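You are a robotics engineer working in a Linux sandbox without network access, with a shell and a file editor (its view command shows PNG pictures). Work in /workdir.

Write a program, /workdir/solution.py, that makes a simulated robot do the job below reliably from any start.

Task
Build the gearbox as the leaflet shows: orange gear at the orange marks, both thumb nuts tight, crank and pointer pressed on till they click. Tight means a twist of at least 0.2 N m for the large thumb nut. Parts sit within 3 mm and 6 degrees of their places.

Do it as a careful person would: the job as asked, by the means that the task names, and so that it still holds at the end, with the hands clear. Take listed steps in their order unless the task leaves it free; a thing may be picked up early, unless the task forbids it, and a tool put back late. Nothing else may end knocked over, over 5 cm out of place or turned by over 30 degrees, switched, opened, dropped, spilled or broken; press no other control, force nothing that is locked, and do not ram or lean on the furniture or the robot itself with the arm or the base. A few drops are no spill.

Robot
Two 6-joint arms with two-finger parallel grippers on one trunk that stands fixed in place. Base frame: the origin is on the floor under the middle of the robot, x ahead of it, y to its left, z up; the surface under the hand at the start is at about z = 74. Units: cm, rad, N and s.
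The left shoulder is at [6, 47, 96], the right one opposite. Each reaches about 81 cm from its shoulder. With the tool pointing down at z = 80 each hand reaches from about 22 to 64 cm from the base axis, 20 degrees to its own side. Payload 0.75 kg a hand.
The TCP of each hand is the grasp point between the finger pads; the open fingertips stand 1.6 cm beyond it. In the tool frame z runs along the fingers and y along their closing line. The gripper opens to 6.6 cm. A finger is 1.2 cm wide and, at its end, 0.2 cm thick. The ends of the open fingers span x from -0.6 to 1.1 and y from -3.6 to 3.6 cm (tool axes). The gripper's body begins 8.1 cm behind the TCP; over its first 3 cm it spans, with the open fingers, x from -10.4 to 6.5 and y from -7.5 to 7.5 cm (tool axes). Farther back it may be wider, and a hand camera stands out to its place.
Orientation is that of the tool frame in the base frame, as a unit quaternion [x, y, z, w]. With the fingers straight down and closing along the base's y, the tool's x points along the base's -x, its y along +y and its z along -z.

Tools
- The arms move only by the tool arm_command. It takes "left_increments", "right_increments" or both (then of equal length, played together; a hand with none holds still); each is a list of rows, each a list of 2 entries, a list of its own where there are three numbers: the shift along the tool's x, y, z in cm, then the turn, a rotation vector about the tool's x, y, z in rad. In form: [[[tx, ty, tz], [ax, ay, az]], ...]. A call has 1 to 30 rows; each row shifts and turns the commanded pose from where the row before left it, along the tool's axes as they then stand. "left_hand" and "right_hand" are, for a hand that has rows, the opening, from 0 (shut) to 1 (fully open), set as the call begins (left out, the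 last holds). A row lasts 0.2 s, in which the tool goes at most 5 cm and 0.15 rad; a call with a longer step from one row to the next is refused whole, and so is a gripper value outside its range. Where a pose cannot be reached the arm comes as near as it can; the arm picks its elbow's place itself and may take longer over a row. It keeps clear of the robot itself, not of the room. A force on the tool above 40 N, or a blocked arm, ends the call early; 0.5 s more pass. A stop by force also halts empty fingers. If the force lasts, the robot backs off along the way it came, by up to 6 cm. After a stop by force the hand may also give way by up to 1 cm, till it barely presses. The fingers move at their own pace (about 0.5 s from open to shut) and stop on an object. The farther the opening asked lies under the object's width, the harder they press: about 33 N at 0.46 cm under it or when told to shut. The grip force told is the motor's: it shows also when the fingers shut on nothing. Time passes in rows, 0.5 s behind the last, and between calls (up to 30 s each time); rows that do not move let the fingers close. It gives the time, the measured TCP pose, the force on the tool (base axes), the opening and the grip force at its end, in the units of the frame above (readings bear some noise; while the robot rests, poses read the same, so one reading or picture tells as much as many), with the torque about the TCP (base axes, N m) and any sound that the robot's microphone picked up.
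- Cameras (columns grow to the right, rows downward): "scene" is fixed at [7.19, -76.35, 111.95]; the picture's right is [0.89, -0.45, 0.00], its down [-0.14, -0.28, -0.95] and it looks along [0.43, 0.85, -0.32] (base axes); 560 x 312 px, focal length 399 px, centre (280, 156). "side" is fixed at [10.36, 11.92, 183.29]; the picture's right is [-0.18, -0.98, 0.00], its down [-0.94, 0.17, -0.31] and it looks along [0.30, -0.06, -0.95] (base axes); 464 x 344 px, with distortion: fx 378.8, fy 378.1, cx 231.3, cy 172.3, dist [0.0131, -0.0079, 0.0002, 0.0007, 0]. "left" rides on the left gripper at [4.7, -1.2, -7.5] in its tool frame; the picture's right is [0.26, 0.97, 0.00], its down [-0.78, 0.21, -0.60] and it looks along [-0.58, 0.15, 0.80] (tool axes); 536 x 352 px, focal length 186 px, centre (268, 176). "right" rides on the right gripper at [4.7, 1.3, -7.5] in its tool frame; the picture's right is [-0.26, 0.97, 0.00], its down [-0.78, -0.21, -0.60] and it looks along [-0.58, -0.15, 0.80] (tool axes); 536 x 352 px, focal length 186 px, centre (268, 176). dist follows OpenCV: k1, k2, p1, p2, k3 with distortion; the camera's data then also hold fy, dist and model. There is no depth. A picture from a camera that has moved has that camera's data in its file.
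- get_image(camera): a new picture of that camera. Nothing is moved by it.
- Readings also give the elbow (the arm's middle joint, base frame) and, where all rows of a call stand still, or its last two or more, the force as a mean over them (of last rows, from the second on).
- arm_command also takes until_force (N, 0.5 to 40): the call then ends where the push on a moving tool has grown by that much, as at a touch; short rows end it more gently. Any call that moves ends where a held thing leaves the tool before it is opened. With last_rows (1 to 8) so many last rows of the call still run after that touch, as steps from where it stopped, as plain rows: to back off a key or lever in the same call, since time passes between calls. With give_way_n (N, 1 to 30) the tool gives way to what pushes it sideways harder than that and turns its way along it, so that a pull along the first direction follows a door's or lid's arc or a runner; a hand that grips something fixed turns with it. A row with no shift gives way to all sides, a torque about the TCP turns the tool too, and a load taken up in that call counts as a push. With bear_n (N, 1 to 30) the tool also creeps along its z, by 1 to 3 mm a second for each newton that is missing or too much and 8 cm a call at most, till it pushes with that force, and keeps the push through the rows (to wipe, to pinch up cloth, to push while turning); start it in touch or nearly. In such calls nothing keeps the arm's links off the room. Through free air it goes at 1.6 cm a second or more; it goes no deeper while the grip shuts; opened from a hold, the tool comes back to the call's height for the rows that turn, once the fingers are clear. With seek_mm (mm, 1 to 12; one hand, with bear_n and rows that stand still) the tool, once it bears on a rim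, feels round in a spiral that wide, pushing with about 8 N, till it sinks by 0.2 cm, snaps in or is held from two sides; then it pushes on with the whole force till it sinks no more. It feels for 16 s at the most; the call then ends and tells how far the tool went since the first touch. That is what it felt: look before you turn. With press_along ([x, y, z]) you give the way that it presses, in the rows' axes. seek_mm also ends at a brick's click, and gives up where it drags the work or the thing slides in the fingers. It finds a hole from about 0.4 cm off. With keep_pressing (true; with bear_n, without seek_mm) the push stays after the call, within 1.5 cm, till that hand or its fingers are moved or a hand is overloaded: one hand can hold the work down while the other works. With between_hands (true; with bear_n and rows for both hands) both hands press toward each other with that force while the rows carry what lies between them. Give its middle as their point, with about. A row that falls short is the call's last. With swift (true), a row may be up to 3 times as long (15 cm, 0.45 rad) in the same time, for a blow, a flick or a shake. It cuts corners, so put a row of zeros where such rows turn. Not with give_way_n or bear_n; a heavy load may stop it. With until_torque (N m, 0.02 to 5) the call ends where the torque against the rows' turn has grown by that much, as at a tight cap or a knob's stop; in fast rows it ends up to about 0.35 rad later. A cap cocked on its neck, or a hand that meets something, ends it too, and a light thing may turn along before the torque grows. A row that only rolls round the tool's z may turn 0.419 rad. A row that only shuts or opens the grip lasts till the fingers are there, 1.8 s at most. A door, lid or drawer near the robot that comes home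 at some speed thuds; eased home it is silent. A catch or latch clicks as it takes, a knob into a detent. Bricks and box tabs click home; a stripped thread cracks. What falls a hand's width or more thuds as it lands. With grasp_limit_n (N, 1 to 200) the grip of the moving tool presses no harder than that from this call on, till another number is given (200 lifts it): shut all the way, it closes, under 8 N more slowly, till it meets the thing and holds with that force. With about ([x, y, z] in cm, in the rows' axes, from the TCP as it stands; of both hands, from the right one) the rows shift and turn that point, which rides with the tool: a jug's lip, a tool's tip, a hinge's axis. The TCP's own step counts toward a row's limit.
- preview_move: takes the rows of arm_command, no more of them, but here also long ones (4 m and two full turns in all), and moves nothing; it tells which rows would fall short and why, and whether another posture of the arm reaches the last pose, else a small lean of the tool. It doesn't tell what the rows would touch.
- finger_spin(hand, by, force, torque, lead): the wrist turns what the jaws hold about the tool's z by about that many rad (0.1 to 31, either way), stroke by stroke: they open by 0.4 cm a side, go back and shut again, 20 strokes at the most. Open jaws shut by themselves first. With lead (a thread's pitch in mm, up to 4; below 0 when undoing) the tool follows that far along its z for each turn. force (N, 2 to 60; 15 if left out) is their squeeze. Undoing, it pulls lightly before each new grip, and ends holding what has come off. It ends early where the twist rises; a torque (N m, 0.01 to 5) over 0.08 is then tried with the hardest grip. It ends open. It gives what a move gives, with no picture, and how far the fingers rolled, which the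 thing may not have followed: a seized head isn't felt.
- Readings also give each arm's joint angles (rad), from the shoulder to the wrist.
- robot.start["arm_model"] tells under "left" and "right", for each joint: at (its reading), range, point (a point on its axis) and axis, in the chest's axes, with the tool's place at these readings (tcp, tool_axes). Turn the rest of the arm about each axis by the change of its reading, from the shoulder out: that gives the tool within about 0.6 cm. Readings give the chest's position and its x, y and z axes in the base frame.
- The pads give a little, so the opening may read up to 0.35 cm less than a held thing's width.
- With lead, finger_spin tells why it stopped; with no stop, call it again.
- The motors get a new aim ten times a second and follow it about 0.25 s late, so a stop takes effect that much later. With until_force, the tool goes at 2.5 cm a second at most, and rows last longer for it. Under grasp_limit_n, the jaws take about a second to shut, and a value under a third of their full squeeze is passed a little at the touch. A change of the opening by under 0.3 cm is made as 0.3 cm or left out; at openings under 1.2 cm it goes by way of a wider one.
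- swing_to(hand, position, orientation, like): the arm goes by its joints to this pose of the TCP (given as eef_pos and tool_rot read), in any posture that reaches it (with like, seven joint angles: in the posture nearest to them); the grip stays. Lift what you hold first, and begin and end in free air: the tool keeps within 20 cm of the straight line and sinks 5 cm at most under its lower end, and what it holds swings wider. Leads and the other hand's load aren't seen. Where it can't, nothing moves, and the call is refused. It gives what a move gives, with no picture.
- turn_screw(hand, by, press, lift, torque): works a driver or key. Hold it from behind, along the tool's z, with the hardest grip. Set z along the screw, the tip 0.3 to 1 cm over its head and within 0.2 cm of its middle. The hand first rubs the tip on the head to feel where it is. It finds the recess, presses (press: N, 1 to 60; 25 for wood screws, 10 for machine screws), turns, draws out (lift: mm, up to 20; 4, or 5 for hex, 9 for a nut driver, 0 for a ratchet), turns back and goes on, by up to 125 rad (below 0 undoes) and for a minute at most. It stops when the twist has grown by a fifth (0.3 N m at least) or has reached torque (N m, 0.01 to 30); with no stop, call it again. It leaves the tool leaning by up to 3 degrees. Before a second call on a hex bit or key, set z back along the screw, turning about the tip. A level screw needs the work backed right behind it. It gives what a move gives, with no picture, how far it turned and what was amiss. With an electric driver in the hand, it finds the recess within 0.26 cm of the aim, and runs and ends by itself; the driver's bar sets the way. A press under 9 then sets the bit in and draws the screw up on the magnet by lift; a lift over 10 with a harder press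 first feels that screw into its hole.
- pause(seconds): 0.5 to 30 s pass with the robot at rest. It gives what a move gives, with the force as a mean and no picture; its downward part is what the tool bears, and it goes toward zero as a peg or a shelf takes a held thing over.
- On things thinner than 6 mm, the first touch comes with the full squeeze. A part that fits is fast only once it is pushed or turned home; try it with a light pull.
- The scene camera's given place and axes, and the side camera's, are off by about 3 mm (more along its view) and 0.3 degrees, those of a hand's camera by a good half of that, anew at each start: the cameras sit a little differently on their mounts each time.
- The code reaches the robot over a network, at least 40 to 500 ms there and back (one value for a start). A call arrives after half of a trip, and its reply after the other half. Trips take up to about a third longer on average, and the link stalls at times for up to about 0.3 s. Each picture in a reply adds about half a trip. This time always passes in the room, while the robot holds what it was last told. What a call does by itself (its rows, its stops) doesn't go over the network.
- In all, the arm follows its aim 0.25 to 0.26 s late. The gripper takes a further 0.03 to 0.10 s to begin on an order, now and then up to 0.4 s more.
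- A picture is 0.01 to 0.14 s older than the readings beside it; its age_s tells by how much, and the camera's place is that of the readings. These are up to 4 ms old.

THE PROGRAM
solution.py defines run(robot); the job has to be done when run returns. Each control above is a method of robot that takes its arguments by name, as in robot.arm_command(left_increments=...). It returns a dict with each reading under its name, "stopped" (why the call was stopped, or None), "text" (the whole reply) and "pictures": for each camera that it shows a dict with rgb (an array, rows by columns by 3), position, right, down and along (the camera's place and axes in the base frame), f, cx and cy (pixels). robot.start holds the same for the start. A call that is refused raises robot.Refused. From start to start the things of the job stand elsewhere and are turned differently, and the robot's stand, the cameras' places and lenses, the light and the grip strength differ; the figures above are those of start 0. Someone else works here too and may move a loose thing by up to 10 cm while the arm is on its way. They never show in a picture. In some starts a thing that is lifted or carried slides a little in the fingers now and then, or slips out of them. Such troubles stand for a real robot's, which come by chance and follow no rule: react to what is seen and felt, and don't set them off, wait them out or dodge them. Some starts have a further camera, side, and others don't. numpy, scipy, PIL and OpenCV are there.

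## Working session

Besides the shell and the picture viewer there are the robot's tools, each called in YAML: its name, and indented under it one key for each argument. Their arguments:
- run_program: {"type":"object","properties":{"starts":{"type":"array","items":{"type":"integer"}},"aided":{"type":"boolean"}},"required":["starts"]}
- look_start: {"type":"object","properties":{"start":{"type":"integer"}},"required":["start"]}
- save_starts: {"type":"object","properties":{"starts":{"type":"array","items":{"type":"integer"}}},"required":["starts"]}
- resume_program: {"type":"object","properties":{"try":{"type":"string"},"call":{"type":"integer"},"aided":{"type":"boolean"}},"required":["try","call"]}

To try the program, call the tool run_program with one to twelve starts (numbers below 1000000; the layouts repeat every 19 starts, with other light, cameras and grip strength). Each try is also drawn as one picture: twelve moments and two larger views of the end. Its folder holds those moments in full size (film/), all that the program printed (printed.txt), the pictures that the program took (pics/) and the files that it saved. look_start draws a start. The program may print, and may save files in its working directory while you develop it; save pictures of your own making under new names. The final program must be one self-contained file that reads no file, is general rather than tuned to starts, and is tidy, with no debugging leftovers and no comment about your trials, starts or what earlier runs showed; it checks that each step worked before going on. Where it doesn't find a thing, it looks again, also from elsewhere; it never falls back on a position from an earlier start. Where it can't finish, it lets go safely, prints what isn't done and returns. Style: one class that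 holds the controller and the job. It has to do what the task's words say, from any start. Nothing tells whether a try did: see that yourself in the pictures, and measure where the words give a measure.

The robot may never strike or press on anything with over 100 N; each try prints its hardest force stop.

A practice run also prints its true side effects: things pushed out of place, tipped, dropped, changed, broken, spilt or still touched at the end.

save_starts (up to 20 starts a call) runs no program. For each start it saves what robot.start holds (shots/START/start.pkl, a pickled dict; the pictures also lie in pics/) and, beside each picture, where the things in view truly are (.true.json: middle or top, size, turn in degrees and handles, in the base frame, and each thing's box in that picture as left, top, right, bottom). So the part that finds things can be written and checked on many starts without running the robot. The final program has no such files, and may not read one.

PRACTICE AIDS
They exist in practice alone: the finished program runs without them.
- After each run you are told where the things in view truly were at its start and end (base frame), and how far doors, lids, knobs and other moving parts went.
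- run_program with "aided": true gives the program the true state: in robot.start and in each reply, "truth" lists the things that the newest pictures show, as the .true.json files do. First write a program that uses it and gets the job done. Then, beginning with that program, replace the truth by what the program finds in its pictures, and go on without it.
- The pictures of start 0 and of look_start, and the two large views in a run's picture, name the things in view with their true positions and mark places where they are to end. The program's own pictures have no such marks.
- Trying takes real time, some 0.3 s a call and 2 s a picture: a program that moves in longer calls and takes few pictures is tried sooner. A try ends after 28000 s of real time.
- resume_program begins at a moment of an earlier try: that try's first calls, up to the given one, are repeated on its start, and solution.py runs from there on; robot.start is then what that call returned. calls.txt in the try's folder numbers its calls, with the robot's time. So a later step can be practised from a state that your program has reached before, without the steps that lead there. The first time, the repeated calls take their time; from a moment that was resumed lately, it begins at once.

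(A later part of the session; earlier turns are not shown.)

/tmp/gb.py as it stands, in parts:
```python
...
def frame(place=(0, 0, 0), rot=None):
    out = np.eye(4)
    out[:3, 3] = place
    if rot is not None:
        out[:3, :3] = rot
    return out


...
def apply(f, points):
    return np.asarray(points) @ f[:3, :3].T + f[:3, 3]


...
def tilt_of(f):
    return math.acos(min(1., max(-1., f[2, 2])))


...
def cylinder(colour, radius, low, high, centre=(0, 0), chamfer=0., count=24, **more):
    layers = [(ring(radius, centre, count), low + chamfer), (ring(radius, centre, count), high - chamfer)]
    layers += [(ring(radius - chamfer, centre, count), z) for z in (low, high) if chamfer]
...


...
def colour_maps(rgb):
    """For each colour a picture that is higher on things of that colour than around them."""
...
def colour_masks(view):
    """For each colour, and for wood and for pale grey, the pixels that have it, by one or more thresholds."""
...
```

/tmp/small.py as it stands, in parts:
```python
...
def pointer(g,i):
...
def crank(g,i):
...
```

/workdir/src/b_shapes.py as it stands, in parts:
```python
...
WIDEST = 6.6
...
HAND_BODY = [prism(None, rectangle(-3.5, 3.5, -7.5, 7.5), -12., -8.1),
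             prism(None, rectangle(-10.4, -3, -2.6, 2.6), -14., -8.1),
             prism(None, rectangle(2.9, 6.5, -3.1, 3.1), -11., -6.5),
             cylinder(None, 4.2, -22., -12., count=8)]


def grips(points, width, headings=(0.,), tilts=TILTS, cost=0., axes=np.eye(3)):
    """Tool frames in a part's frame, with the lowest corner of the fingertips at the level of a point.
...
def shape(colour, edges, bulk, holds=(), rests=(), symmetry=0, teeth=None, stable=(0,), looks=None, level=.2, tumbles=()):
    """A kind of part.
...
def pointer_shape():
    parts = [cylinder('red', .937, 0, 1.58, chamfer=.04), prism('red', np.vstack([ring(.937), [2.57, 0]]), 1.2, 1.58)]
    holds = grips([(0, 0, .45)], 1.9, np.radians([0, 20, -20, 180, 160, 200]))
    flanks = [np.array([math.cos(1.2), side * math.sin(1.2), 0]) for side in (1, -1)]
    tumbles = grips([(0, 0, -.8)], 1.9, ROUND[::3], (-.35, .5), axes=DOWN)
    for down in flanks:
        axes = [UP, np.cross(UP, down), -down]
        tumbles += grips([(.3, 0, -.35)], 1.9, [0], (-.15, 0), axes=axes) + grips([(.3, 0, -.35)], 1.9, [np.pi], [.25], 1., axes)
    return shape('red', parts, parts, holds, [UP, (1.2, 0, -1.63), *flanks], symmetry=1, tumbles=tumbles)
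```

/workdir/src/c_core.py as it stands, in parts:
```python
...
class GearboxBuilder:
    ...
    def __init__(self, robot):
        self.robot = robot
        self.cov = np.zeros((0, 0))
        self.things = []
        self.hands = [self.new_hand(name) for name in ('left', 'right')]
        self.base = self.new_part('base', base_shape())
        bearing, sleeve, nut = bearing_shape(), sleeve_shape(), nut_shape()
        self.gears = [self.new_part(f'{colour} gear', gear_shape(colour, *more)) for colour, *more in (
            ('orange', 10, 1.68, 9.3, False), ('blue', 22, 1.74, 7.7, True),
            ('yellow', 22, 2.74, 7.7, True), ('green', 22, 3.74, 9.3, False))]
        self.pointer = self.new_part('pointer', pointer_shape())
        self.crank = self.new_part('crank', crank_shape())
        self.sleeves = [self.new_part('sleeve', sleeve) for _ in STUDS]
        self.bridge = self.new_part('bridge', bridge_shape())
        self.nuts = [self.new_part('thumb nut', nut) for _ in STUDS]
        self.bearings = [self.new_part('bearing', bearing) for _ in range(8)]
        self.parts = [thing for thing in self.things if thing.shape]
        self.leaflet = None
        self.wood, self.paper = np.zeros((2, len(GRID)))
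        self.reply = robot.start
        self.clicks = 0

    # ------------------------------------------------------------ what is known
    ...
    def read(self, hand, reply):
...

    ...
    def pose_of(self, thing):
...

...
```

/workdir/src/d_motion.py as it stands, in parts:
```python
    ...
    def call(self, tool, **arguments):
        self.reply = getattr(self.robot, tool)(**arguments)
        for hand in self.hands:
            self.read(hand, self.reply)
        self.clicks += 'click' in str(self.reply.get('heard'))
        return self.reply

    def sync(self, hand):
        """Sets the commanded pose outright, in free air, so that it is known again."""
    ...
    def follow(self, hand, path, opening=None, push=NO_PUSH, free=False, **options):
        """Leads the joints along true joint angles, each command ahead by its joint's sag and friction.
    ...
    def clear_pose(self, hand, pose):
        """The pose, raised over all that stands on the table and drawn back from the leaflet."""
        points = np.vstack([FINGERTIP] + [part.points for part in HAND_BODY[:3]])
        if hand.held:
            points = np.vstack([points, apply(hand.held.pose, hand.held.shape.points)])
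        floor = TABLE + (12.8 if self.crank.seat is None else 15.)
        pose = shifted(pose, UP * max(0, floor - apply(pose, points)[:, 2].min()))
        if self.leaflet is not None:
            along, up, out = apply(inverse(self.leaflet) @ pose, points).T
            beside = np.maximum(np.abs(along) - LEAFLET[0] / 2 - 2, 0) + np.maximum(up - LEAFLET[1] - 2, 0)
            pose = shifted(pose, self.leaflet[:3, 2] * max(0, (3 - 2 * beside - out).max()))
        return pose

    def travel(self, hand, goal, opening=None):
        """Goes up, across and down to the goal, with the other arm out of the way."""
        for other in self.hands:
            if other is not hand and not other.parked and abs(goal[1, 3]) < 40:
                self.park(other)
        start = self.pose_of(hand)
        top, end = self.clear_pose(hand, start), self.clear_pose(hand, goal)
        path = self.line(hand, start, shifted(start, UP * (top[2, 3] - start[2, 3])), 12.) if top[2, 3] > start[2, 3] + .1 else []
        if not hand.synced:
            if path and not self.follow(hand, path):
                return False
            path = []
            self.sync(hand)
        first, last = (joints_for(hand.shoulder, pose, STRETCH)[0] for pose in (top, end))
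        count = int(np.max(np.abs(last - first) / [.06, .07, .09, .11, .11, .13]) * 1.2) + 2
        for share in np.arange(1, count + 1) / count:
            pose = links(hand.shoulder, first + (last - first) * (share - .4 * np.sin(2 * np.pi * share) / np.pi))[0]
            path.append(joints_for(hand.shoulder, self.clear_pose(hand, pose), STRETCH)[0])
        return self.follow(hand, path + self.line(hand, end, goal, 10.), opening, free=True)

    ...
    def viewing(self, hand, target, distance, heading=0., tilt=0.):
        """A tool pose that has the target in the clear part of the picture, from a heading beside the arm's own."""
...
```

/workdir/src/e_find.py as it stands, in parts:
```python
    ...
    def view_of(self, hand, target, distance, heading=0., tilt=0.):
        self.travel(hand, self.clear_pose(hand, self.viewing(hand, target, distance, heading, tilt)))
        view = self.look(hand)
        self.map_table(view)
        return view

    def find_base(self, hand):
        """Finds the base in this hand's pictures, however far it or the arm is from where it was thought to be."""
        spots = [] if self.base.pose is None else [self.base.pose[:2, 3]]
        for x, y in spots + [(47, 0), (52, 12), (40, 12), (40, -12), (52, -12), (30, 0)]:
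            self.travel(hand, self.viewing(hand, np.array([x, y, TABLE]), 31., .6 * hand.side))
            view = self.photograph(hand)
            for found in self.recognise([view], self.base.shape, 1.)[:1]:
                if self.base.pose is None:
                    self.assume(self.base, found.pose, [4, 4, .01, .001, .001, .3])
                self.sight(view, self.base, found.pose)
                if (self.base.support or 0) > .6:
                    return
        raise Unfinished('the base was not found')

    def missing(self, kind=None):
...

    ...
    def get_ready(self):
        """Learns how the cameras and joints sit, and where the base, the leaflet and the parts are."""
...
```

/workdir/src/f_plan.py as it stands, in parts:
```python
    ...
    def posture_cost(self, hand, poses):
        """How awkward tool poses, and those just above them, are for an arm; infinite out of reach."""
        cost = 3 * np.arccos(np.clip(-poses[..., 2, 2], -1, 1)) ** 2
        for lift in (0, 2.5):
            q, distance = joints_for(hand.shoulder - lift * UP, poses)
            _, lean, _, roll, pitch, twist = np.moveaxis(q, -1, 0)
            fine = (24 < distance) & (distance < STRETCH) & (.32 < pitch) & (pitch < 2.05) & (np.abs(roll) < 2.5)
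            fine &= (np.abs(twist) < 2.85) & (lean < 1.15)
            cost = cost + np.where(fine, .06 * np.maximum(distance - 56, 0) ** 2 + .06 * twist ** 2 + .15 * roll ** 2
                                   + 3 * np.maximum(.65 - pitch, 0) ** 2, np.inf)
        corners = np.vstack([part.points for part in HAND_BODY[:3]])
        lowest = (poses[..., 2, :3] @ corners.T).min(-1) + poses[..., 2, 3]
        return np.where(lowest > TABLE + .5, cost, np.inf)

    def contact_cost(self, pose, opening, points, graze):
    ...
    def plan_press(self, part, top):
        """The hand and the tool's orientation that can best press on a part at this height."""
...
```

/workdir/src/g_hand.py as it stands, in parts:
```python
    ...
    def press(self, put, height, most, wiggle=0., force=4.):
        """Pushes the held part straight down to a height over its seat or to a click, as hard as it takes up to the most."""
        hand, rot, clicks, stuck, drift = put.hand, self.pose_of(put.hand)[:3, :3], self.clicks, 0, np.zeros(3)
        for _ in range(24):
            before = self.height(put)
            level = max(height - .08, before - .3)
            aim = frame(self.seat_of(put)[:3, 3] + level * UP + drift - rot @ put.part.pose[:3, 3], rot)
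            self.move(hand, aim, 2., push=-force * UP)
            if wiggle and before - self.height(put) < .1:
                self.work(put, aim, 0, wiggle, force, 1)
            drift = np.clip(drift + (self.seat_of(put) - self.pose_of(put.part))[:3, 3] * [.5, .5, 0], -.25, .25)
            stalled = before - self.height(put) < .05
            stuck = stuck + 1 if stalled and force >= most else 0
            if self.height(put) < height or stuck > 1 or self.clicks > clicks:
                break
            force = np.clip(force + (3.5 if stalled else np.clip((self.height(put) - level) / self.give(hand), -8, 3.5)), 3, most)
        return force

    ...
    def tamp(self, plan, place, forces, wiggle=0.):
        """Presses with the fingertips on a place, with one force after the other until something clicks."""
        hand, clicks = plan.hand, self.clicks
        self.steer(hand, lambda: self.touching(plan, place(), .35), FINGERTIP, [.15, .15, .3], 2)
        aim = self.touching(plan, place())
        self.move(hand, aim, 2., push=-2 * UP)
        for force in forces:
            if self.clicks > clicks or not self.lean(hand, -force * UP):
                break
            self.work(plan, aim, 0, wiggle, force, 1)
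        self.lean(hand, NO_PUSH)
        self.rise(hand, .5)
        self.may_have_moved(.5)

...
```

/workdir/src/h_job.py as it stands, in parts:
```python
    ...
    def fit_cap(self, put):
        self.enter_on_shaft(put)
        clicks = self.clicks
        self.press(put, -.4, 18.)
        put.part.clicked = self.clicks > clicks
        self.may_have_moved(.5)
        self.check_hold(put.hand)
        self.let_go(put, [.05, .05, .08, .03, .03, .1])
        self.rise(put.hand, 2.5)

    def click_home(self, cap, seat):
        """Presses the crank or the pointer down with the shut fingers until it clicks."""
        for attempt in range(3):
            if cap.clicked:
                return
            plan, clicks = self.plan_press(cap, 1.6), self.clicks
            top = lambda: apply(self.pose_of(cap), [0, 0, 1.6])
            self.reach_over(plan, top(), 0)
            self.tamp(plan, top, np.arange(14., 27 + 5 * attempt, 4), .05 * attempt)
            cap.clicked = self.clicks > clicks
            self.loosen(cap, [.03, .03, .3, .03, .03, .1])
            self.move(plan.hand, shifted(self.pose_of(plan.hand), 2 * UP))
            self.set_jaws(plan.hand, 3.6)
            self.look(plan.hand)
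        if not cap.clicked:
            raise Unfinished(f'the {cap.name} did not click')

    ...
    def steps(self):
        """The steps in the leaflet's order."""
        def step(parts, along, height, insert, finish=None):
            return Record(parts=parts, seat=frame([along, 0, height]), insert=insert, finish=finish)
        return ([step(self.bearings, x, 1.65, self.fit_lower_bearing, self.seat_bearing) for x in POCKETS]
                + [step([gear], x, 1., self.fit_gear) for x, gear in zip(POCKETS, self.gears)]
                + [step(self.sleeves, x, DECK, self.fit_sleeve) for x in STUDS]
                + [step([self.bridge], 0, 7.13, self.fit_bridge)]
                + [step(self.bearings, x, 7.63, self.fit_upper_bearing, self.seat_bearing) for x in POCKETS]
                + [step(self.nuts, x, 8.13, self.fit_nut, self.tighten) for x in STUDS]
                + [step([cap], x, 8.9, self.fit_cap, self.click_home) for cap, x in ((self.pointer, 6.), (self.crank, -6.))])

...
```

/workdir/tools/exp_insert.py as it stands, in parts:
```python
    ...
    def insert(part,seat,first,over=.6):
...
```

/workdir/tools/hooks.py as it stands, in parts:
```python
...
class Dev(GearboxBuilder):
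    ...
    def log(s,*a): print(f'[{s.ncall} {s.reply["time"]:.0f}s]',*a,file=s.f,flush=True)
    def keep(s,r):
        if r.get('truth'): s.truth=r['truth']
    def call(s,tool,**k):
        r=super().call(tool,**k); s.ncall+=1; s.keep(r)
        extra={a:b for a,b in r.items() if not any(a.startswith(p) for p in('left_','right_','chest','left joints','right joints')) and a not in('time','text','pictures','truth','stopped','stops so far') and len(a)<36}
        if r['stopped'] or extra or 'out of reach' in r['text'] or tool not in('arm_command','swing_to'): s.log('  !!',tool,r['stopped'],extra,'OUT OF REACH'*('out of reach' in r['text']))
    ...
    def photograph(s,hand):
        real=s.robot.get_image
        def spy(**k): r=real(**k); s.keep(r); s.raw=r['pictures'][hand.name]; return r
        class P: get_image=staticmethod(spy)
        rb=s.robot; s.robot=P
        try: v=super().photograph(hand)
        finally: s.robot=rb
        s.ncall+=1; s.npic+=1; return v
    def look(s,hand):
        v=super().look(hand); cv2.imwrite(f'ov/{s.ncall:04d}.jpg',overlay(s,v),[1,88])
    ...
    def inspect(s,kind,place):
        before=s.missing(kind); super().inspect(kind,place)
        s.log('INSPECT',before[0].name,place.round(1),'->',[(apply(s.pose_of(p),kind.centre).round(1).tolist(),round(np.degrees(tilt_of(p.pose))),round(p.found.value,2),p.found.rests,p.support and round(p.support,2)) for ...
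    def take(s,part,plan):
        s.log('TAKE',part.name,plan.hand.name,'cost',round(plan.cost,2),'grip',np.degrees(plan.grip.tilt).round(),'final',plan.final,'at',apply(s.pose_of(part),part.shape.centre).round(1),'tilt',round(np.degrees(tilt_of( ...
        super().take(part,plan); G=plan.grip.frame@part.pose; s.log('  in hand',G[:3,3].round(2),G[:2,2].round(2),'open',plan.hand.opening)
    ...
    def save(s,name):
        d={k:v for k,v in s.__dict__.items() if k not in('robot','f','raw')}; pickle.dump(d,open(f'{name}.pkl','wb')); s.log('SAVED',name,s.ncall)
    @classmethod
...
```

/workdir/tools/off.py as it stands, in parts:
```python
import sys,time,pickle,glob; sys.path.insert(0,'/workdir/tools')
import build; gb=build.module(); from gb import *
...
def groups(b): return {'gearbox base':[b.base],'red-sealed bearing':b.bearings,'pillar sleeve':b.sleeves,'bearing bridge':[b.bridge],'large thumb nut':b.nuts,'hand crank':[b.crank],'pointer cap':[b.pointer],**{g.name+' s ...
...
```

```bash
cd /workdir; python - <<'EOF'
import re
def sub(f,a,b,n=1):
    s=open(f).read(); assert s.count(a)>=1,(f,a); open(f,'w').write(s.replace(a,b) if n==0 else s.replace(a,b,n))
# clicks
sub('src/c_core.py',"        self.clicks = 0\n","        self.clicked = False\n")
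sub('src/d_motion.py',"        self.clicks += 'click' in str(self.reply.get('heard'))\n","        self.clicked |= any(sound in str(self.reply.get('heard')) for sound in ('click', 'snap'))\n")
sub('src/g_hand.py',"hand, rot, clicks, stuck, drift = put.hand, self.pose_of(put.hand)[:3, :3], self.clicks, 0, np.zeros(3)","hand, rot, stuck, drift = put.hand, self.pose_of(put.hand)[:3, :3], 0, np.zeros(3)")
sub('src/g_hand.py',"stuck > 1 or self.clicks > clicks:","stuck > 1 or self.clicked:")
sub('src/g_hand.py',"        hand, clicks = plan.hand, self.clicks\n","        hand = plan.hand\n")
sub('src/g_hand.py',"if self.clicks > clicks or not self.lean","if self.clicked or not self.lean")
sub('src/h_job.py',"""        clicks = self.clicks
        self.press(put, -.4, 18.)
        put.part.clicked = self.clicks > clicks
""","""        self.press(put, -.4, 18. if tilt_of(self.pose_of(put.hand) @ frame(rot=DOWN)) < .6 else 8.)
""")
sub('src/h_job.py',"""            if cap.clicked:
                return
            plan, clicks = self.plan_press(cap, 1.6), self.clicks
""","""            if self.clicked:
                return
            plan = self.plan_press(cap, 1.6)
""")
sub('src/h_job.py',"            cap.clicked = self.clicks > clicks\n","")
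sub('src/h_job.py',"np.arange(14., 27 + 5 * attempt, 4)","np.arange(10., 27 + 4 * attempt, 4)")
sub('src/h_job.py',"        if not cap.clicked:","        if not self.clicked:")
sub('src/h_job.py',"step([cap], x, 8.9,","step([cap], x, 9.15,")
# travel
sub('src/d_motion.py',"""        if not hand.synced:
            if path and not self.follow(hand, path):
                return False
            path = []
            self.sync(hand)
""","""        if path and (not hand.synced or opening is not None and abs(opening - hand.opening) > .5):
            if not self.follow(hand, path):
                return False
            path = []
        if not hand.synced:
            self.sync(hand)
""")
sub('src/d_motion.py',"12.8 if self.crank.seat is None else 15.","12.8 if self.pointer.seat is None else 15.")
sub('src/e_find.py',"self.travel(hand, self.clear_pose(hand, self.viewing(hand, target, distance, heading, tilt)))","self.travel(hand, self.clear_pose(hand, self.viewing(hand, target, distance, heading, tilt)), None if hand.held else WIDEST)")
sub('src/e_find.py',"self.travel(hand, self.viewing(hand, np.array([x, y, TABLE]), 31., .6 * hand.side))","self.travel(hand, self.viewing(hand, np.array([x, y, TABLE]), 31., .6 * hand.side), None if hand.held else WIDEST)")
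# trunk
sub('src/f_plan.py',"""        corners = np.vstack([part.points for part in HAND_BODY[:3]])
        lowest = (poses[..., 2, :3] @ corners.T).min(-1) + poses[..., 2, 3]
        return np.where(lowest > TABLE + .5, cost, np.inf)
""","""        x, y, z = np.moveaxis(poses[..., :3, :3] @ HAND_CORNERS.T + poses[..., :3, 3:], -2, 0)
        clear = (z > TABLE + .5) & (np.hypot(x, np.maximum(np.abs(y) - TRUNK[0], 0)) > TRUNK[1])
        return np.where(clear.all(-1), cost, np.inf)
""")
sub('src/b_shapes.py',"""             cylinder(None, 4.2, -22., -12., count=8)]
""","""             cylinder(None, 4.2, -22., -12., count=8)]
HAND_CORNERS = np.vstack([part.points for part in HAND_BODY])
TRUNK = (12., 19.5)
""")
sub('src/b_shapes.py',"[0], (-.15, 0), axes=axes)","[0], (-.3, -.15), axes=axes)")
EOF
grep -n "clicks" src/*.py
cat >> tools/hooks.py <<'EOF'
def pack(v): return dict(hand=v.hand.name,joints=v.joints,camera=v.camera,raw=v.raw,gain=v.gain,f=v.f,centre=v.centre,free=np.packbits(v.free>0),shape=v.free.shape)
def unpack(b,d):
    v=Record(hand=[h for h in b.hands if h.name==d['hand']][0],joints=d['joints'],camera=d['camera'],rgb=(d['raw'][:d['shape'][0]]*d['gain']).astype(np.float32),f=d['f'],centre=d['centre'])
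    v.maps=colour_maps(v.rgb); v.masks=colour_masks(v); v.free=(np.unpackbits(d['free'])[:d['shape'][0]*d['shape'][1]].reshape(d['shape'])*255).astype(np.uint8); return v
EOF
python - <<'EOF'
f='/workdir/tools/hooks.py'; s=open(f).read()
s=s.replace("        s.ncall+=1; s.npic+=1; return v\n","        s.ncall+=1; s.npic+=1; v.raw=s.raw['rgb'][:v.free.shape[0]].copy(); v.gain=hand.gain.copy(); return v\n")
s=s.replace("        if r.get('truth'): s.truth=r['truth']\n","""        if r.get('truth'):
            s.truth=r['truth']; A=s.__dict__.setdefault('seen',[])
            for t in s.truth: A[:]=[u for u in A if u['name']!=t['name'] or np.linalg.norm(np.subtract(u['centre'],t['centre']))>1]+[t]
""")
s=s.replace("""        before=s.missing(kind); super().inspect(kind,place)
""","""        before=s.missing(kind); s.got=[]; state=pickle.dumps({k:v for k,v in s.__dict__.items() if k not in('robot','f','raw','reply','got')}); t0=time.process_time(); super().inspect(kind,place)
        os.makedirs('insp',exist_ok=True); pickle.dump(dict(state=state,name=before[0].name,place=place,views=[pack(v) for v in s.got],truth=s.seen if hasattr(s,'seen') else [],hands={h.name:h.error for h in s.hands}),open(f'insp/{s.ncall:04d}.pkl','wb')); s.got=None
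""")
s=s.replace("    def take(s,part,plan):","""    def view_of(s,*a,**k):
        v=super().view_of(*a,**k)
        if getattr(s,'got',None) is not None: s.got.append(v)
        return v
    def candidates(s,views,kind):
        C=super().candidates(views,kind); s.log('CAND',s.missing(kind)[0].name,[(c.centre[:2].round().astype(int).tolist(),round(float(sum(list(c.values.values())[:3])),2)) for c in C[:len(s.missing(kind))+5]])
        if len(views)>8 and not os.path.exists('survey.pkl'): pickle.dump(dict(state=pickle.dumps({k:v for k,v in s.__dict__.items() if k not in('robot','f','raw','reply','got')}),views=[pack(v) for v in views],truth=getattr(s,'seen',[])),open('survey.pkl','wb'))
        return C
    def report(s):
        out=[]
        for name,L in groups(s).items():
            for t in [t for t in getattr(s,'seen',[]) if t['name']==name]:
                E=[(np.linalg.norm((apply(s.pose_of(p),p.shape.centre)-t['centre'])[:2]),k) for k,p in enumerate(L) if p.pose is not None]
                d,k=min(E,default=(9,0)); p=L[k]
                if d>2.5: out.append(f'MISSING {name} {t["centre"]} t{t["tilt"]}')
                elif p is not s.base and (d>.9 or abs(np.degrees(tilt_of(p.pose))-t['tilt'])>7 or abs(apply(p.pose,p.shape.centre)[2]-t['centre'][2])>.6): out.append(f'OFF {name} {(apply(p.pose,p.shape.centre)-t["centre"]).round(1)} tilt {np.degrees(tilt_of(p.pose)):.0f}/{t["tilt"]}')
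        s.log('REPORT',out,'cpu',round(time.process_time())); print(out,'calls',s.ncall,'cpu',round(time.process_time()),'missing',[p.name for p in s.missing()],'leaflet',s.leaflet is not None)
    def take(s,part,plan):""")
s=s.replace("if k not in('robot','f','raw')}; pickle","if k not in('robot','f','raw','got')}; pickle")
open(f,'w').write(s)
EOF
cat > solution.py <<'EOF'
import sys; sys.path.insert(0,'/workdir/tools')
from hooks import *
def run(robot):
    b=Dev(robot); b.get_ready(); b.report(); b.save('s0')
EOF
cd tools; python -c "from hooks import *"
```

```text
src/g_hand.py:186:        """Presses with the fingertips on a place, with one force after the other until something clicks."""
src/h_job.py:186:        """Presses the crank or the pointer down with the shut fingers until it clicks."""
```

run_program:
  starts: [57,58,59,60,61,62,63,64,65,66]
  aided: true

```text
start 57: the program ran to its end; ended at 301 s after 121 calls; force stops 0; side effects: none; picture: runs/027_start57/film.png
truly, at the start (base frame, cm): gearbox base middle [43.4, 4.3, 79.0], turned -82.0 degrees; orange gear shaft middle [53.8, 17.0, 78.6], turned -172.0 degrees; blue gear shaft middle [28.2, 33.2, 77.8], turned 149.0 degrees; yellow gear shaft middle [67.5, 39.3, 77.8], turned -1.0 degrees; green gear shaft middle [47.7, 30.5, 77.4], turned -33.0 degrees; red-sealed bearing middle [45.3, -13.8, 75.3], turned -94.0 degrees; red-sealed bearing middle [44.9, -18.8, 75.3], turned -94.0 degrees; red-sealed bearing middle [44.6, -23.7, 75.3], turned -94.0 degrees; red-sealed bearing middle [44.2, -28.7, 75.3], turned -94.0 degrees; red-sealed bearing middle [39.1, -13.3, 75.3], turned -94.0 degrees; red-sealed bearing middle [38.8, -18.3, 75.3], turned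 -94.0 degrees; red-sealed bearing middle [38.4, -23.3, 75.3], turned -94.0 degrees; red-sealed bearing middle [38.1, -28.3, 75.3], turned -94.0 degrees; bearing bridge middle [50.9, -24.2, 75.8], turned -94.0 degrees; pillar sleeve middle [24.8, 46.7, 76.5], turned 6.0 degrees; pillar sleeve middle [48.1, 36.1, 76.9], turned 104.0 degrees
truly, at the end (base frame, cm): gearbox base middle [43.4, 4.3, 79.0], turned -82.0 degrees; orange gear shaft middle [53.8, 17.0, 78.6], turned -172.0 degrees; blue gear shaft middle [28.2, 33.2, 77.8], turned 149.0 degrees; yellow gear shaft middle [67.5, 39.3, 77.8], turned -1.0 degrees; green gear shaft middle [47.7, 30.5, 77.4], turned -33.0 degrees; red-sealed bearing middle [45.3, -13.8, 75.3], turned -94.0 degrees; red-sealed bearing middle [44.9, -18.8, 75.3], turned -94.0 degrees; red-sealed bearing middle [44.6, -23.7, 75.3], turned -94.0 degrees; red-sealed bearing middle [44.2, -28.7, 75.3], turned -94.0 degrees; red-sealed bearing middle [39.1, -13.3, 75.3], turned -94.0 degrees; red-sealed bearing middle [38.8, -18.3, 75.3], turned -94.0 degrees; red-sealed bearing middle [38.4, -23.3, 75.3], turned -94.0 degrees; red-sealed bearing middle [38.1, -28.3, 75.3], turned -94.0 degrees; bearing bridge middle [50.9, -24.2, 75.8], turned -94.0 degrees; pillar sleeve middle [24.8, 46.7, 76.5], turned 6.0 degrees; pillar sleeve middle [48.1, 36.1, 76.9], turned 104.0 degrees
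['MISSING green gear shaft [47.7, 30.5, 77.4] t55'] calls 121 cpu 15 missing ['green gear'] leaflet True

start 58: the program ran to its end; ended at 266 s after 120 calls; force stops 0; side effects: none; picture: runs/027_start58/film.png
truly, at the start (base frame, cm): gearbox base middle [46.0, 6.3, 79.0], turned -82.0 degrees; orange gear shaft middle [61.0, 43.3, 78.6], turned -111.0 degrees; blue gear shaft middle [39.5, 27.3, 78.2], turned -11.0 degrees; yellow gear shaft middle [39.3, 46.4, 77.8], turned 96.0 degrees; green gear shaft middle [63.9, 34.1, 78.6], turned 0.0 degrees; red-sealed bearing middle [44.4, -14.3, 75.3], turned -85.0 degrees; red-sealed bearing middle [44.9, -19.3, 75.3], turned -85.0 degrees; red-sealed bearing middle [45.3, -24.3, 75.3], turned -85.0 degrees; red-sealed bearing middle [45.7, -29.3, 75.3], turned -85.0 degrees; red-sealed bearing middle [38.3, -14.9, 75.3], turned -85.0 degrees; red-sealed bearing middle [38.7, -19.8, 75.3], turned -85.0 degrees; red-sealed bearing middle [39.1, -24.8, 75.3], turned -85.0 degrees; red-sealed bearing middle [39.5, -29.8, 75.3], turned -85.0 degrees; bearing bridge middle [51.6, -23.8, 75.8], turned -85.0 degrees; pillar sleeve middle [28.9, 25.2, 76.5], turned 21.0 degrees; pillar sleeve middle [35.3, 9.0, 76.5], turned 74.0 degrees
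truly, at the end (base frame, cm): gearbox base middle [46.0, 6.3, 79.0], turned -82.0 degrees; orange gear shaft middle [61.0, 43.3, 78.6], turned -111.0 degrees; blue gear shaft middle [39.5, 27.3, 78.2], turned -11.0 degrees; yellow gear shaft middle [39.3, 46.4, 77.8], turned 96.0 degrees; green gear shaft middle [63.9, 34.1, 78.6], turned 0.0 degrees; red-sealed bearing middle [44.4, -14.3, 75.3], turned -85.0 degrees; red-sealed bearing middle [44.9, -19.3, 75.3], turned -85.0 degrees; red-sealed bearing middle [45.3, -24.3, 75.3], turned -85.0 degrees; red-sealed bearing middle [45.7, -29.3, 75.3], turned -85.0 degrees; red-sealed bearing middle [38.3, -14.9, 75.3], turned -85.0 degrees; red-sealed bearing middle [38.7, -19.8, 75.3], turned -85.0 degrees; red-sealed bearing middle [39.1, -24.8, 75.3], turned -85.0 degrees; red-sealed bearing middle [39.5, -29.8, 75.3], turned -85.0 degrees; bearing bridge middle [51.6, -23.8, 75.8], turned -85.0 degrees; pillar sleeve middle [28.9, 25.2, 76.5], turned 21.0 degrees; pillar sleeve middle [35.3, 9.0, 76.5], turned 74.0 degrees
['MISSING blue gear shaft [39.5, 27.3, 78.2] t0', 'OFF yellow gear shaft [-0.1  0.2  0.1] tilt 3/14'] calls 120 cpu 15 missing ['blue gear'] leaflet True

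start 59: the program ran to its end; ended at 271 s after 118 calls; force stops 0; side effects: none; picture: runs/027_start59/film.png
truly, at the start (base frame, cm): gearbox base middle [48.1, -0.3, 79.0], turned -86.0 degrees; orange gear shaft middle [42.7, 35.1, 79.0], turned -158.0 degrees; blue gear shaft middle [49.1, 17.7, 78.2], turned -76.0 degrees; yellow gear shaft middle [30.9, 25.4, 77.8], turned -157.0 degrees; green gear shaft middle [65.0, 30.5, 78.6], turned 58.0 degrees; red-sealed bearing middle [49.5, -18.7, 75.3], turned -86.0 degrees; red-sealed bearing middle [49.9, -23.7, 75.3], turned -86.0 degrees; red-sealed bearing middle [50.2, -28.7, 75.3], turned -86.0 degrees; red-sealed bearing middle [50.6, -33.7, 75.3], turned -86.0 degrees; red-sealed bearing middle [43.4, -19.1, 75.3], turned -86.0 degrees; red-sealed bearing middle [43.7, -24.1, 75.3], turned -86.0 degrees; red-sealed bearing middle [44.0, -29.1, 75.3], turned -86.0 degrees; red-sealed bearing middle [44.4, -34.1, 75.3], turned -86.0 degrees; bearing bridge middle [56.5, -28.3, 75.8], turned -86.0 degrees; pillar sleeve middle [56.1, 9.8, 76.5], turned -129.0 degrees; pillar sleeve middle [49.5, 35.0, 76.9], turned 76.0 degrees
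truly, at the end (base frame, cm): gearbox base middle [48.1, -0.3, 79.0], turned -86.0 degrees; orange gear shaft middle [42.7, 35.1, 79.0], turned -158.0 degrees; blue gear shaft middle [49.1, 17.7, 78.2], turned -76.0 degrees; yellow gear shaft middle [30.9, 25.4, 77.8], turned -157.0 degrees; green gear shaft middle [65.0, 30.5, 78.6], turned 58.0 degrees; red-sealed bearing middle [49.5, -18.7, 75.3], turned -86.0 degrees; red-sealed bearing middle [49.9, -23.7, 75.3], turned -86.0 degrees; red-sealed bearing middle [50.2, -28.7, 75.3], turned -86.0 degrees; red-sealed bearing middle [50.6, -33.7, 75.3], turned -86.0 degrees; red-sealed bearing middle [43.4, -19.1, 75.3], turned -86.0 degrees; red-sealed bearing middle [43.7, -24.1, 75.3], turned -86.0 degrees; red-sealed bearing middle [44.0, -29.1, 75.3], turned -86.0 degrees; red-sealed bearing middle [44.4, -34.1, 75.3], turned -86.0 degrees; bearing bridge middle [56.5, -28.3, 75.8], turned -86.0 degrees; pillar sleeve middle [56.1, 9.8, 76.5], turned -129.0 degrees; pillar sleeve middle [49.5, 35.0, 76.9], turned 76.0 degrees
['OFF red-sealed bearing [ 0.9  0.5 -0. ] tilt 0/0', 'OFF red-sealed bearing [0.8 0.5 0. ] tilt 0/0', 'OFF red-sealed bearing [0.9 0.5 0.1] tilt 0/0', 'OFF red-sealed bearing [0.9 0.5 0.1] tilt 0/0', 'OFF red-sealed bearing [ 0.8  0.4 -0. ] tilt 0/0', 'OFF red-sealed bearing [ 0.9  0.4 -0. ] tilt 0/0', 'OFF red-sealed bearing [0.9 0.4 0. ] tilt 0/0', 'OFF bearing bridge [0.9 0.5 0.1] tilt 0/0'] calls 118 cpu 16 missing [] leaflet True

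start 60: the program ran to its end; ended at 290 s after 121 calls; force stops 0; side effects: none; picture: runs/027_start60/film.png
truly, at the start (base frame, cm): gearbox base middle [48.7, 4.9, 79.0], turned -109.0 degrees; orange gear shaft middle [37.9, 38.6, 78.6], turned 120.0 degrees; blue gear shaft middle [62.2, 35.9, 77.8], turned -36.0 degrees; yellow gear shaft middle [33.1, 26.2, 77.8], turned -35.0 degrees; green gear shaft middle [54.3, 54.9, 78.6], turned 179.0 degrees; red-sealed bearing middle [50.0, -13.5, 75.3], turned -90.0 degrees; red-sealed bearing middle [50.0, -18.5, 75.3], turned -90.0 degrees; red-sealed bearing middle [50.0, -23.5, 75.3], turned -90.0 degrees; red-sealed bearing middle [49.9, -28.5, 75.3], turned -90.0 degrees; red-sealed bearing middle [43.8, -13.5, 75.3], turned -90.0 degrees; red-sealed bearing middle [43.8, -18.5, 75.3], turned -90.0 degrees; red-sealed bearing middle [43.8, -23.5, 75.3], turned -90.0 degrees; red-sealed bearing middle [43.7, -28.5, 75.3], turned -90.0 degrees; bearing bridge middle [56.3, -23.6, 75.8], turned -90.0 degrees; pillar sleeve middle [46.3, 42.6, 76.9], turned 174.0 degrees; pillar sleeve middle [50.5, 43.1, 76.9], turned 75.0 degrees
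truly, at the end (base frame, cm): gearbox base middle [48.7, 4.9, 79.0], turned -109.0 degrees; orange gear shaft middle [37.9, 38.6, 78.6], turned 120.0 degrees; blue gear shaft middle [62.2, 35.9, 77.8], turned -36.0 degrees; yellow gear shaft middle [33.1, 26.2, 77.8], turned -35.0 degrees; green gear shaft middle [54.3, 54.9, 78.6], turned 179.0 degrees; red-sealed bearing middle [50.0, -13.5, 75.3], turned -90.0 degrees; red-sealed bearing middle [50.0, -18.5, 75.3], turned -90.0 degrees; red-sealed bearing middle [50.0, -23.5, 75.3], turned -90.0 degrees; red-sealed bearing middle [49.9, -28.5, 75.3], turned -90.0 degrees; red-sealed bearing middle [43.8, -13.5, 75.3], turned -90.0 degrees; red-sealed bearing middle [43.8, -18.5, 75.3], turned -90.0 degrees; red-sealed bearing middle [43.8, -23.5, 75.3], turned -90.0 degrees; red-sealed bearing middle [43.7, -28.5, 75.3], turned -90.0 degrees; bearing bridge middle [56.3, -23.6, 75.8], turned -90.0 degrees; pillar sleeve middle [46.3, 42.6, 76.9], turned 174.0 degrees; pillar sleeve middle [50.5, 43.1, 76.9], turned 75.0 degrees
['MISSING blue gear shaft [62.2, 35.9, 77.8] t0'] calls 121 cpu 14 missing ['blue gear'] leaflet True

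start 61: the program ran to its end; ended at 263 s after 118 calls; force stops 0; side effects: none; picture: runs/027_start61/film.png
truly, at the start (base frame, cm): gearbox base middle [45.6, 6.7, 79.0], turned -89.0 degrees; orange gear shaft middle [54.7, 8.9, 78.6], turned 99.0 degrees; blue gear shaft middle [33.3, 10.1, 77.8], turned -148.0 degrees; yellow gear shaft middle [57.3, 40.8, 78.2], turned 178.0 degrees; green gear shaft middle [41.1, 56.2, 78.6], turned -128.0 degrees; red-sealed bearing middle [47.0, -12.6, 75.3], turned -94.0 degrees; red-sealed bearing middle [46.6, -17.6, 75.3], turned -94.0 degrees; red-sealed bearing middle [46.2, -22.5, 75.3], turned -94.0 degrees; red-sealed bearing middle [45.9, -27.5, 75.3], turned -94.0 degrees; red-sealed bearing middle [40.8, -12.1, 75.3], turned -94.0 degrees; red-sealed bearing middle [40.4, -17.1, 75.3], turned -94.0 degrees; red-sealed bearing middle [40.1, -22.1, 75.3], turned -94.0 degrees; red-sealed bearing middle [39.7, -27.1, 75.3], turned -94.0 degrees; bearing bridge middle [52.5, -23.0, 75.8], turned -94.0 degrees; pillar sleeve middle [28.5, 28.8, 76.5], turned 40.0 degrees; pillar sleeve middle [61.4, 33.6, 76.5], turned 51.0 degrees
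truly, at the end (base frame, cm): gearbox base middle [45.6, 6.7, 79.0], turned -89.0 degrees; orange gear shaft middle [54.7, 8.9, 78.6], turned 99.0 degrees; blue gear shaft middle [33.3, 10.1, 77.8], turned -148.0 degrees; yellow gear shaft middle [57.3, 40.8, 78.2], turned 178.0 degrees; green gear shaft middle [41.1, 56.2, 78.6], turned -128.0 degrees; red-sealed bearing middle [47.0, -12.6, 75.3], turned -94.0 degrees; red-sealed bearing middle [46.6, -17.6, 75.3], turned -94.0 degrees; red-sealed bearing middle [46.2, -22.5, 75.3], turned -94.0 degrees; red-sealed bearing middle [45.9, -27.5, 75.3], turned -94.0 degrees; red-sealed bearing middle [40.8, -12.1, 75.3], turned -94.0 degrees; red-sealed bearing middle [40.4, -17.1, 75.3], turned -94.0 degrees; red-sealed bearing middle [40.1, -22.1, 75.3], turned -94.0 degrees; red-sealed bearing middle [39.7, -27.1, 75.3], turned -94.0 degrees; bearing bridge middle [52.5, -23.0, 75.8], turned -94.0 degrees; pillar sleeve middle [28.5, 28.8, 76.5], turned 40.0 degrees; pillar sleeve middle [61.4, 33.6, 76.5], turned 51.0 degrees
[] calls 118 cpu 15 missing [] leaflet True

start 62: the program ran to its end; ended at 297 s after 126 calls; force stops 0; side effects: none; picture: runs/027_start62/film.png
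truly, at the start (base frame, cm): gearbox base middle [46.2, 1.4, 79.0], turned -91.0 degrees; orange gear shaft middle [56.0, 33.6, 79.0], turned 0.0 degrees; blue gear shaft middle [35.6, 18.0, 77.8], turned 173.0 degrees; yellow gear shaft middle [36.1, 9.5, 77.8], turned 166.0 degrees; green gear shaft middle [36.1, 37.8, 78.6], turned -24.0 degrees; red-sealed bearing middle [50.6, -18.6, 75.3], turned -93.0 degrees; red-sealed bearing middle [50.3, -23.5, 75.3], turned -93.0 degrees; red-sealed bearing middle [50.0, -28.5, 75.3], turned -93.0 degrees; red-sealed bearing middle [49.7, -33.5, 75.3], turned -93.0 degrees; red-sealed bearing middle [44.4, -18.2, 75.3], turned -93.0 degrees; red-sealed bearing middle [44.1, -23.2, 75.3], turned -93.0 degrees; red-sealed bearing middle [43.8, -28.2, 75.3], turned -93.0 degrees; red-sealed bearing middle [43.5, -33.2, 75.3], turned -93.0 degrees; bearing bridge middle [56.3, -28.9, 75.8], turned -93.0 degrees; pillar sleeve middle [64.0, 31.5, 76.5], turned -28.0 degrees; pillar sleeve middle [34.8, -6.4, 76.5], turned 58.0 degrees
truly, at the end (base frame, cm): gearbox base middle [46.2, 1.4, 79.0], turned -91.0 degrees; orange gear shaft middle [56.0, 33.6, 79.0], turned 0.0 degrees; blue gear shaft middle [35.6, 18.0, 77.8], turned 173.0 degrees; yellow gear shaft middle [36.1, 9.5, 77.8], turned 166.0 degrees; green gear shaft middle [36.1, 37.8, 78.6], turned -24.0 degrees; red-sealed bearing middle [50.6, -18.6, 75.3], turned -93.0 degrees; red-sealed bearing middle [50.3, -23.5, 75.3], turned -93.0 degrees; red-sealed bearing middle [50.0, -28.5, 75.3], turned -93.0 degrees; red-sealed bearing middle [49.7, -33.5, 75.3], turned -93.0 degrees; red-sealed bearing middle [44.4, -18.2, 75.3], turned -93.0 degrees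; red-sealed bearing middle [44.1, -23.2, 75.3], turned -93.0 degrees; red-sealed bearing middle [43.8, -28.2, 75.3], turned -93.0 degrees; red-sealed bearing middle [43.5, -33.2, 75.3], turned -93.0 degrees; bearing bridge middle [56.3, -28.9, 75.8], turned -93.0 degrees; pillar sleeve middle [64.0, 31.5, 76.5], turned -28.0 degrees; pillar sleeve middle [34.8, -6.4, 76.5], turned 58.0 degrees
['OFF red-sealed bearing [-0.3 -0.9  0.1] tilt 0/0', 'OFF red-sealed bearing [-0.4 -0.9  0. ] tilt 0/0', 'OFF red-sealed bearing [-0.5 -1.   0.1] tilt 0/0', 'OFF pillar sleeve [ 0.6 -0.9  0. ] tilt 0/0', 'OFF bearing bridge [-0.5 -1.   0.1] tilt 0/0', 'OFF orange gear shaft [ 0.5 -0.8  0. ] tilt 1/0'] calls 126 cpu 20 missing ['crank'] leaflet True

start 63: the program ran to its end; ended at 329 s after 133 calls; force stops 0; side effects: none; picture: runs/027_start63/film.png
truly, at the start (base frame, cm): gearbox base middle [53.3, 15.2, 79.0], turned -88.0 degrees; orange gear shaft middle [60.3, 54.3, 79.0], turned 146.0 degrees; blue gear shaft middle [61.0, 39.0, 78.2], turned 172.0 degrees; yellow gear shaft middle [41.3, 61.4, 77.8], turned 2.0 degrees; green gear shaft middle [42.1, 26.5, 78.6], turned 54.0 degrees; red-sealed bearing middle [55.0, -3.2, 75.3], turned -89.0 degrees; red-sealed bearing middle [55.1, -8.2, 75.3], turned -89.0 degrees; red-sealed bearing middle [55.2, -13.2, 75.3], turned -89.0 degrees; red-sealed bearing middle [55.3, -18.2, 75.3], turned -89.0 degrees; red-sealed bearing middle [48.8, -3.3, 75.3], turned -89.0 degrees; red-sealed bearing middle [48.9, -8.3, 75.3], turned -89.0 degrees; red-sealed bearing middle [49.0, -13.3, 75.3], turned -89.0 degrees; red-sealed bearing middle [49.1, -18.3, 75.3], turned -89.0 degrees; bearing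 bridge middle [61.5, -13.1, 75.8], turned -89.0 degrees; pillar sleeve middle [33.5, 31.3, 76.5], turned -36.0 degrees; pillar sleeve middle [53.0, 65.2, 76.5], turned -28.0 degrees
truly, at the end (base frame, cm): gearbox base middle [53.3, 15.2, 79.0], turned -88.0 degrees; orange gear shaft middle [60.3, 54.3, 79.0], turned 146.0 degrees; blue gear shaft middle [61.0, 39.0, 78.2], turned 172.0 degrees; yellow gear shaft middle [41.3, 61.4, 77.8], turned 2.0 degrees; green gear shaft middle [42.1, 26.5, 78.6], turned 54.0 degrees; red-sealed bearing middle [55.0, -3.2, 75.3], turned -89.0 degrees; red-sealed bearing middle [55.1, -8.2, 75.3], turned -89.0 degrees; red-sealed bearing middle [55.2, -13.2, 75.3], turned -89.0 degrees; red-sealed bearing middle [55.3, -18.2, 75.3], turned -89.0 degrees; red-sealed bearing middle [48.8, -3.3, 75.3], turned -89.0 degrees; red-sealed bearing middle [48.9, -8.3, 75.3], turned -89.0 degrees; red-sealed bearing middle [49.0, -13.3, 75.3], turned -89.0 degrees; red-sealed bearing middle [49.1, -18.3, 75.3], turned -89.0 degrees; bearing bridge middle [61.5, -13.1, 75.8], turned -89.0 degrees; pillar sleeve middle [33.5, 31.3, 76.5], turned -36.0 degrees; pillar sleeve middle [53.0, 65.2, 76.5], turned -28.0 degrees
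['OFF pillar sleeve [-0.8  0.7 -0. ] tilt 1/0', 'OFF orange gear shaft [-0.7  0.7  0.1] tilt 1/0', 'OFF yellow gear shaft [-0.9  0.4  0.1] tilt 1/0'] calls 133 cpu 18 missing ['crank'] leaflet True

start 64: the program ran to its end; ended at 289 s after 124 calls; force stops 0; side effects: none; picture: runs/027_start64/film.png
truly, at the start (base frame, cm): gearbox base middle [50.3, 0.4, 79.0], turned -68.0 degrees; orange gear shaft middle [67.2, 41.7, 78.6], turned -104.0 degrees; blue gear shaft middle [32.6, 1.5, 77.8], turned 67.0 degrees; yellow gear shaft middle [56.4, 22.1, 78.2], turned 27.0 degrees; green gear shaft middle [31.2, 31.1, 78.6], turned -41.0 degrees; red-sealed bearing middle [48.5, -18.5, 75.3], turned -87.0 degrees; red-sealed bearing middle [48.8, -23.5, 75.3], turned -87.0 degrees; red-sealed bearing middle [49.1, -28.5, 75.3], turned -87.0 degrees; red-sealed bearing middle [49.4, -33.5, 75.3], turned -87.0 degrees; red-sealed bearing middle [42.3, -18.9, 75.3], turned -87.0 degrees; red-sealed bearing middle [42.6, -23.9, 75.3], turned -87.0 degrees; red-sealed bearing middle [42.9, -28.9, 75.3], turned -87.0 degrees; red-sealed bearing middle [43.2, -33.9, 75.3], turned -87.0 degrees; bearing bridge middle [55.4, -28.1, 75.8], turned -87.0 degrees; pillar sleeve middle [66.8, 24.2, 76.5], turned -118.0 degrees; pillar sleeve middle [37.3, 8.8, 76.5], turned -8.0 degrees
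truly, at the end (base frame, cm): gearbox base middle [50.3, 0.4, 79.0], turned -68.0 degrees; orange gear shaft middle [67.2, 41.7, 78.6], turned -104.0 degrees; blue gear shaft middle [32.6, 1.5, 77.8], turned 67.0 degrees; yellow gear shaft middle [56.4, 22.1, 78.2], turned 27.0 degrees; green gear shaft middle [31.2, 31.1, 78.6], turned -41.0 degrees; red-sealed bearing middle [48.5, -18.5, 75.3], turned -87.0 degrees; red-sealed bearing middle [48.8, -23.5, 75.3], turned -87.0 degrees; red-sealed bearing middle [49.1, -28.5, 75.3], turned -87.0 degrees; red-sealed bearing middle [49.4, -33.5, 75.3], turned -87.0 degrees; red-sealed bearing middle [42.3, -18.9, 75.3], turned -87.0 degrees; red-sealed bearing middle [42.6, -23.9, 75.3], turned -87.0 degrees; red-sealed bearing middle [42.9, -28.9, 75.3], turned -87.0 degrees; red-sealed bearing middle [43.2, -33.9, 75.3], turned -87.0 degrees; bearing bridge middle [55.4, -28.1, 75.8], turned -87.0 degrees; pillar sleeve middle [66.8, 24.2, 76.5], turned -118.0 degrees; pillar sleeve middle [37.3, 8.8, 76.5], turned -8.0 degrees
['MISSING pillar sleeve [66.8, 24.2, 76.5] t0', 'OFF orange gear shaft [ 1.3 -0.6 -0. ] tilt 1/0', 'OFF yellow gear shaft [ 0.9 -0.7 -0.1] tilt 1/0', 'OFF green gear shaft [ 1.  -0.2 -0.2] tilt 1/0'] calls 124 cpu 17 missing [] leaflet True

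start 65: the program ran to its end; ended at 369 s after 143 calls; force stops 0; side effects: none; picture: runs/027_start65/film.png
truly, at the start (base frame, cm): gearbox base middle [49.8, -1.1, 79.0], turned -81.0 degrees; orange gear shaft middle [32.1, 22.3, 78.6], turned 34.0 degrees; blue gear shaft middle [36.8, 6.2, 77.8], turned 50.0 degrees; yellow gear shaft middle [64.9, 35.5, 77.8], turned 116.0 degrees; green gear shaft middle [57.5, 23.1, 79.0], turned 108.0 degrees; red-sealed bearing middle [50.3, -18.4, 75.3], turned -89.0 degrees; red-sealed bearing middle [50.4, -23.4, 75.3], turned -89.0 degrees; red-sealed bearing middle [50.4, -28.4, 75.3], turned -89.0 degrees; red-sealed bearing middle [50.5, -33.4, 75.3], turned -89.0 degrees; red-sealed bearing middle [44.1, -18.5, 75.3], turned -89.0 degrees; red-sealed bearing middle [44.2, -23.5, 75.3], turned -89.0 degrees; red-sealed bearing middle [44.2, -28.5, 75.3], turned -89.0 degrees; red-sealed bearing middle [44.3, -33.5, 75.3], turned -89.0 degrees; bearing bridge middle [56.7, -28.3, 75.8], turned -89.0 degrees; pillar sleeve middle [40.0, 27.5, 76.9], turned 57.0 degrees; pillar sleeve middle [31.6, 37.2, 76.5], turned 85.0 degrees
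truly, at the end (base frame, cm): gearbox base middle [49.8, -1.1, 79.0], turned -81.0 degrees; orange gear shaft middle [32.1, 22.3, 78.6], turned 34.0 degrees; blue gear shaft middle [36.8, 6.2, 77.8], turned 50.0 degrees; yellow gear shaft middle [64.9, 35.5, 77.8], turned 116.0 degrees; green gear shaft middle [57.5, 23.1, 79.0], turned 108.0 degrees; red-sealed bearing middle [50.3, -18.4, 75.3], turned -89.0 degrees; red-sealed bearing middle [50.4, -23.4, 75.3], turned -89.0 degrees; red-sealed bearing middle [50.4, -28.4, 75.3], turned -89.0 degrees; red-sealed bearing middle [50.5, -33.4, 75.3], turned -89.0 degrees; red-sealed bearing middle [44.1, -18.5, 75.3], turned -89.0 degrees; red-sealed bearing middle [44.2, -23.5, 75.3], turned -89.0 degrees; red-sealed bearing middle [44.2, -28.5, 75.3], turned -89.0 degrees; red-sealed bearing middle [44.3, -33.5, 75.3], turned -89.0 degrees; bearing bridge middle [56.7, -28.3, 75.8], turned -89.0 degrees; pillar sleeve middle [40.0, 27.5, 76.9], turned 57.0 degrees; pillar sleeve middle [31.6, 37.2, 76.5], turned 85.0 degrees
['OFF pillar sleeve [ 0.8 -0.2 -0.1] tilt 10/0'] calls 143 cpu 20 missing [] leaflet True

start 66: the program ran to its end; ended at 293 s after 124 calls; force stops 0; side effects: none; picture: runs/027_start66/film.png
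truly, at the start (base frame, cm): gearbox base middle [45.4, -6.2, 79.0], turned -87.0 degrees; orange gear shaft middle [55.5, 16.7, 79.0], turned -62.0 degrees; blue gear shaft middle [34.4, -2.0, 77.8], turned 96.0 degrees; yellow gear shaft middle [33.2, 23.2, 77.8], turned -67.0 degrees; green gear shaft middle [42.8, 40.7, 78.6], turned -139.0 degrees; red-sealed bearing middle [49.6, -23.3, 75.3], turned -92.0 degrees; red-sealed bearing middle [49.4, -28.3, 75.3], turned -92.0 degrees; red-sealed bearing middle [49.3, -33.2, 75.3], turned -92.0 degrees; red-sealed bearing middle [49.2, -38.2, 75.3], turned -92.0 degrees; red-sealed bearing middle [43.4, -23.1, 75.3], turned -92.0 degrees; red-sealed bearing middle [43.2, -28.1, 75.3], turned -92.0 degrees; red-sealed bearing middle [43.1, -33.1, 75.3], turned -92.0 degrees; red-sealed bearing middle [43.0, -38.1, 75.3], turned -92.0 degrees; bearing bridge middle [55.6, -33.4, 75.8], turned -92.0 degrees; pillar sleeve middle [51.2, 28.1, 76.9], turned -70.0 degrees; pillar sleeve middle [51.6, 42.2, 76.5], turned -120.0 degrees
truly, at the end (base frame, cm): gearbox base middle [45.4, -6.2, 79.0], turned -87.0 degrees; orange gear shaft middle [55.5, 16.7, 79.0], turned -62.0 degrees; blue gear shaft middle [34.4, -2.0, 77.8], turned 96.0 degrees; yellow gear shaft middle [33.2, 23.2, 77.8], turned -67.0 degrees; green gear shaft middle [42.8, 40.7, 78.6], turned -139.0 degrees; red-sealed bearing middle [49.6, -23.3, 75.3], turned -92.0 degrees; red-sealed bearing middle [49.4, -28.3, 75.3], turned -92.0 degrees; red-sealed bearing middle [49.3, -33.2, 75.3], turned -92.0 degrees; red-sealed bearing middle [49.2, -38.2, 75.3], turned -92.0 degrees; red-sealed bearing middle [43.4, -23.1, 75.3], turned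 -92.0 degrees; red-sealed bearing middle [43.2, -28.1, 75.3], turned -92.0 degrees; red-sealed bearing middle [43.1, -33.1, 75.3], turned -92.0 degrees; red-sealed bearing middle [43.0, -38.1, 75.3], turned -92.0 degrees; bearing bridge middle [55.6, -33.4, 75.8], turned -92.0 degrees; pillar sleeve middle [51.2, 28.1, 76.9], turned -70.0 degrees; pillar sleeve middle [51.6, 42.2, 76.5], turned -120.0 degrees
[] calls 124 cpu 17 missing [] leaflet True
```

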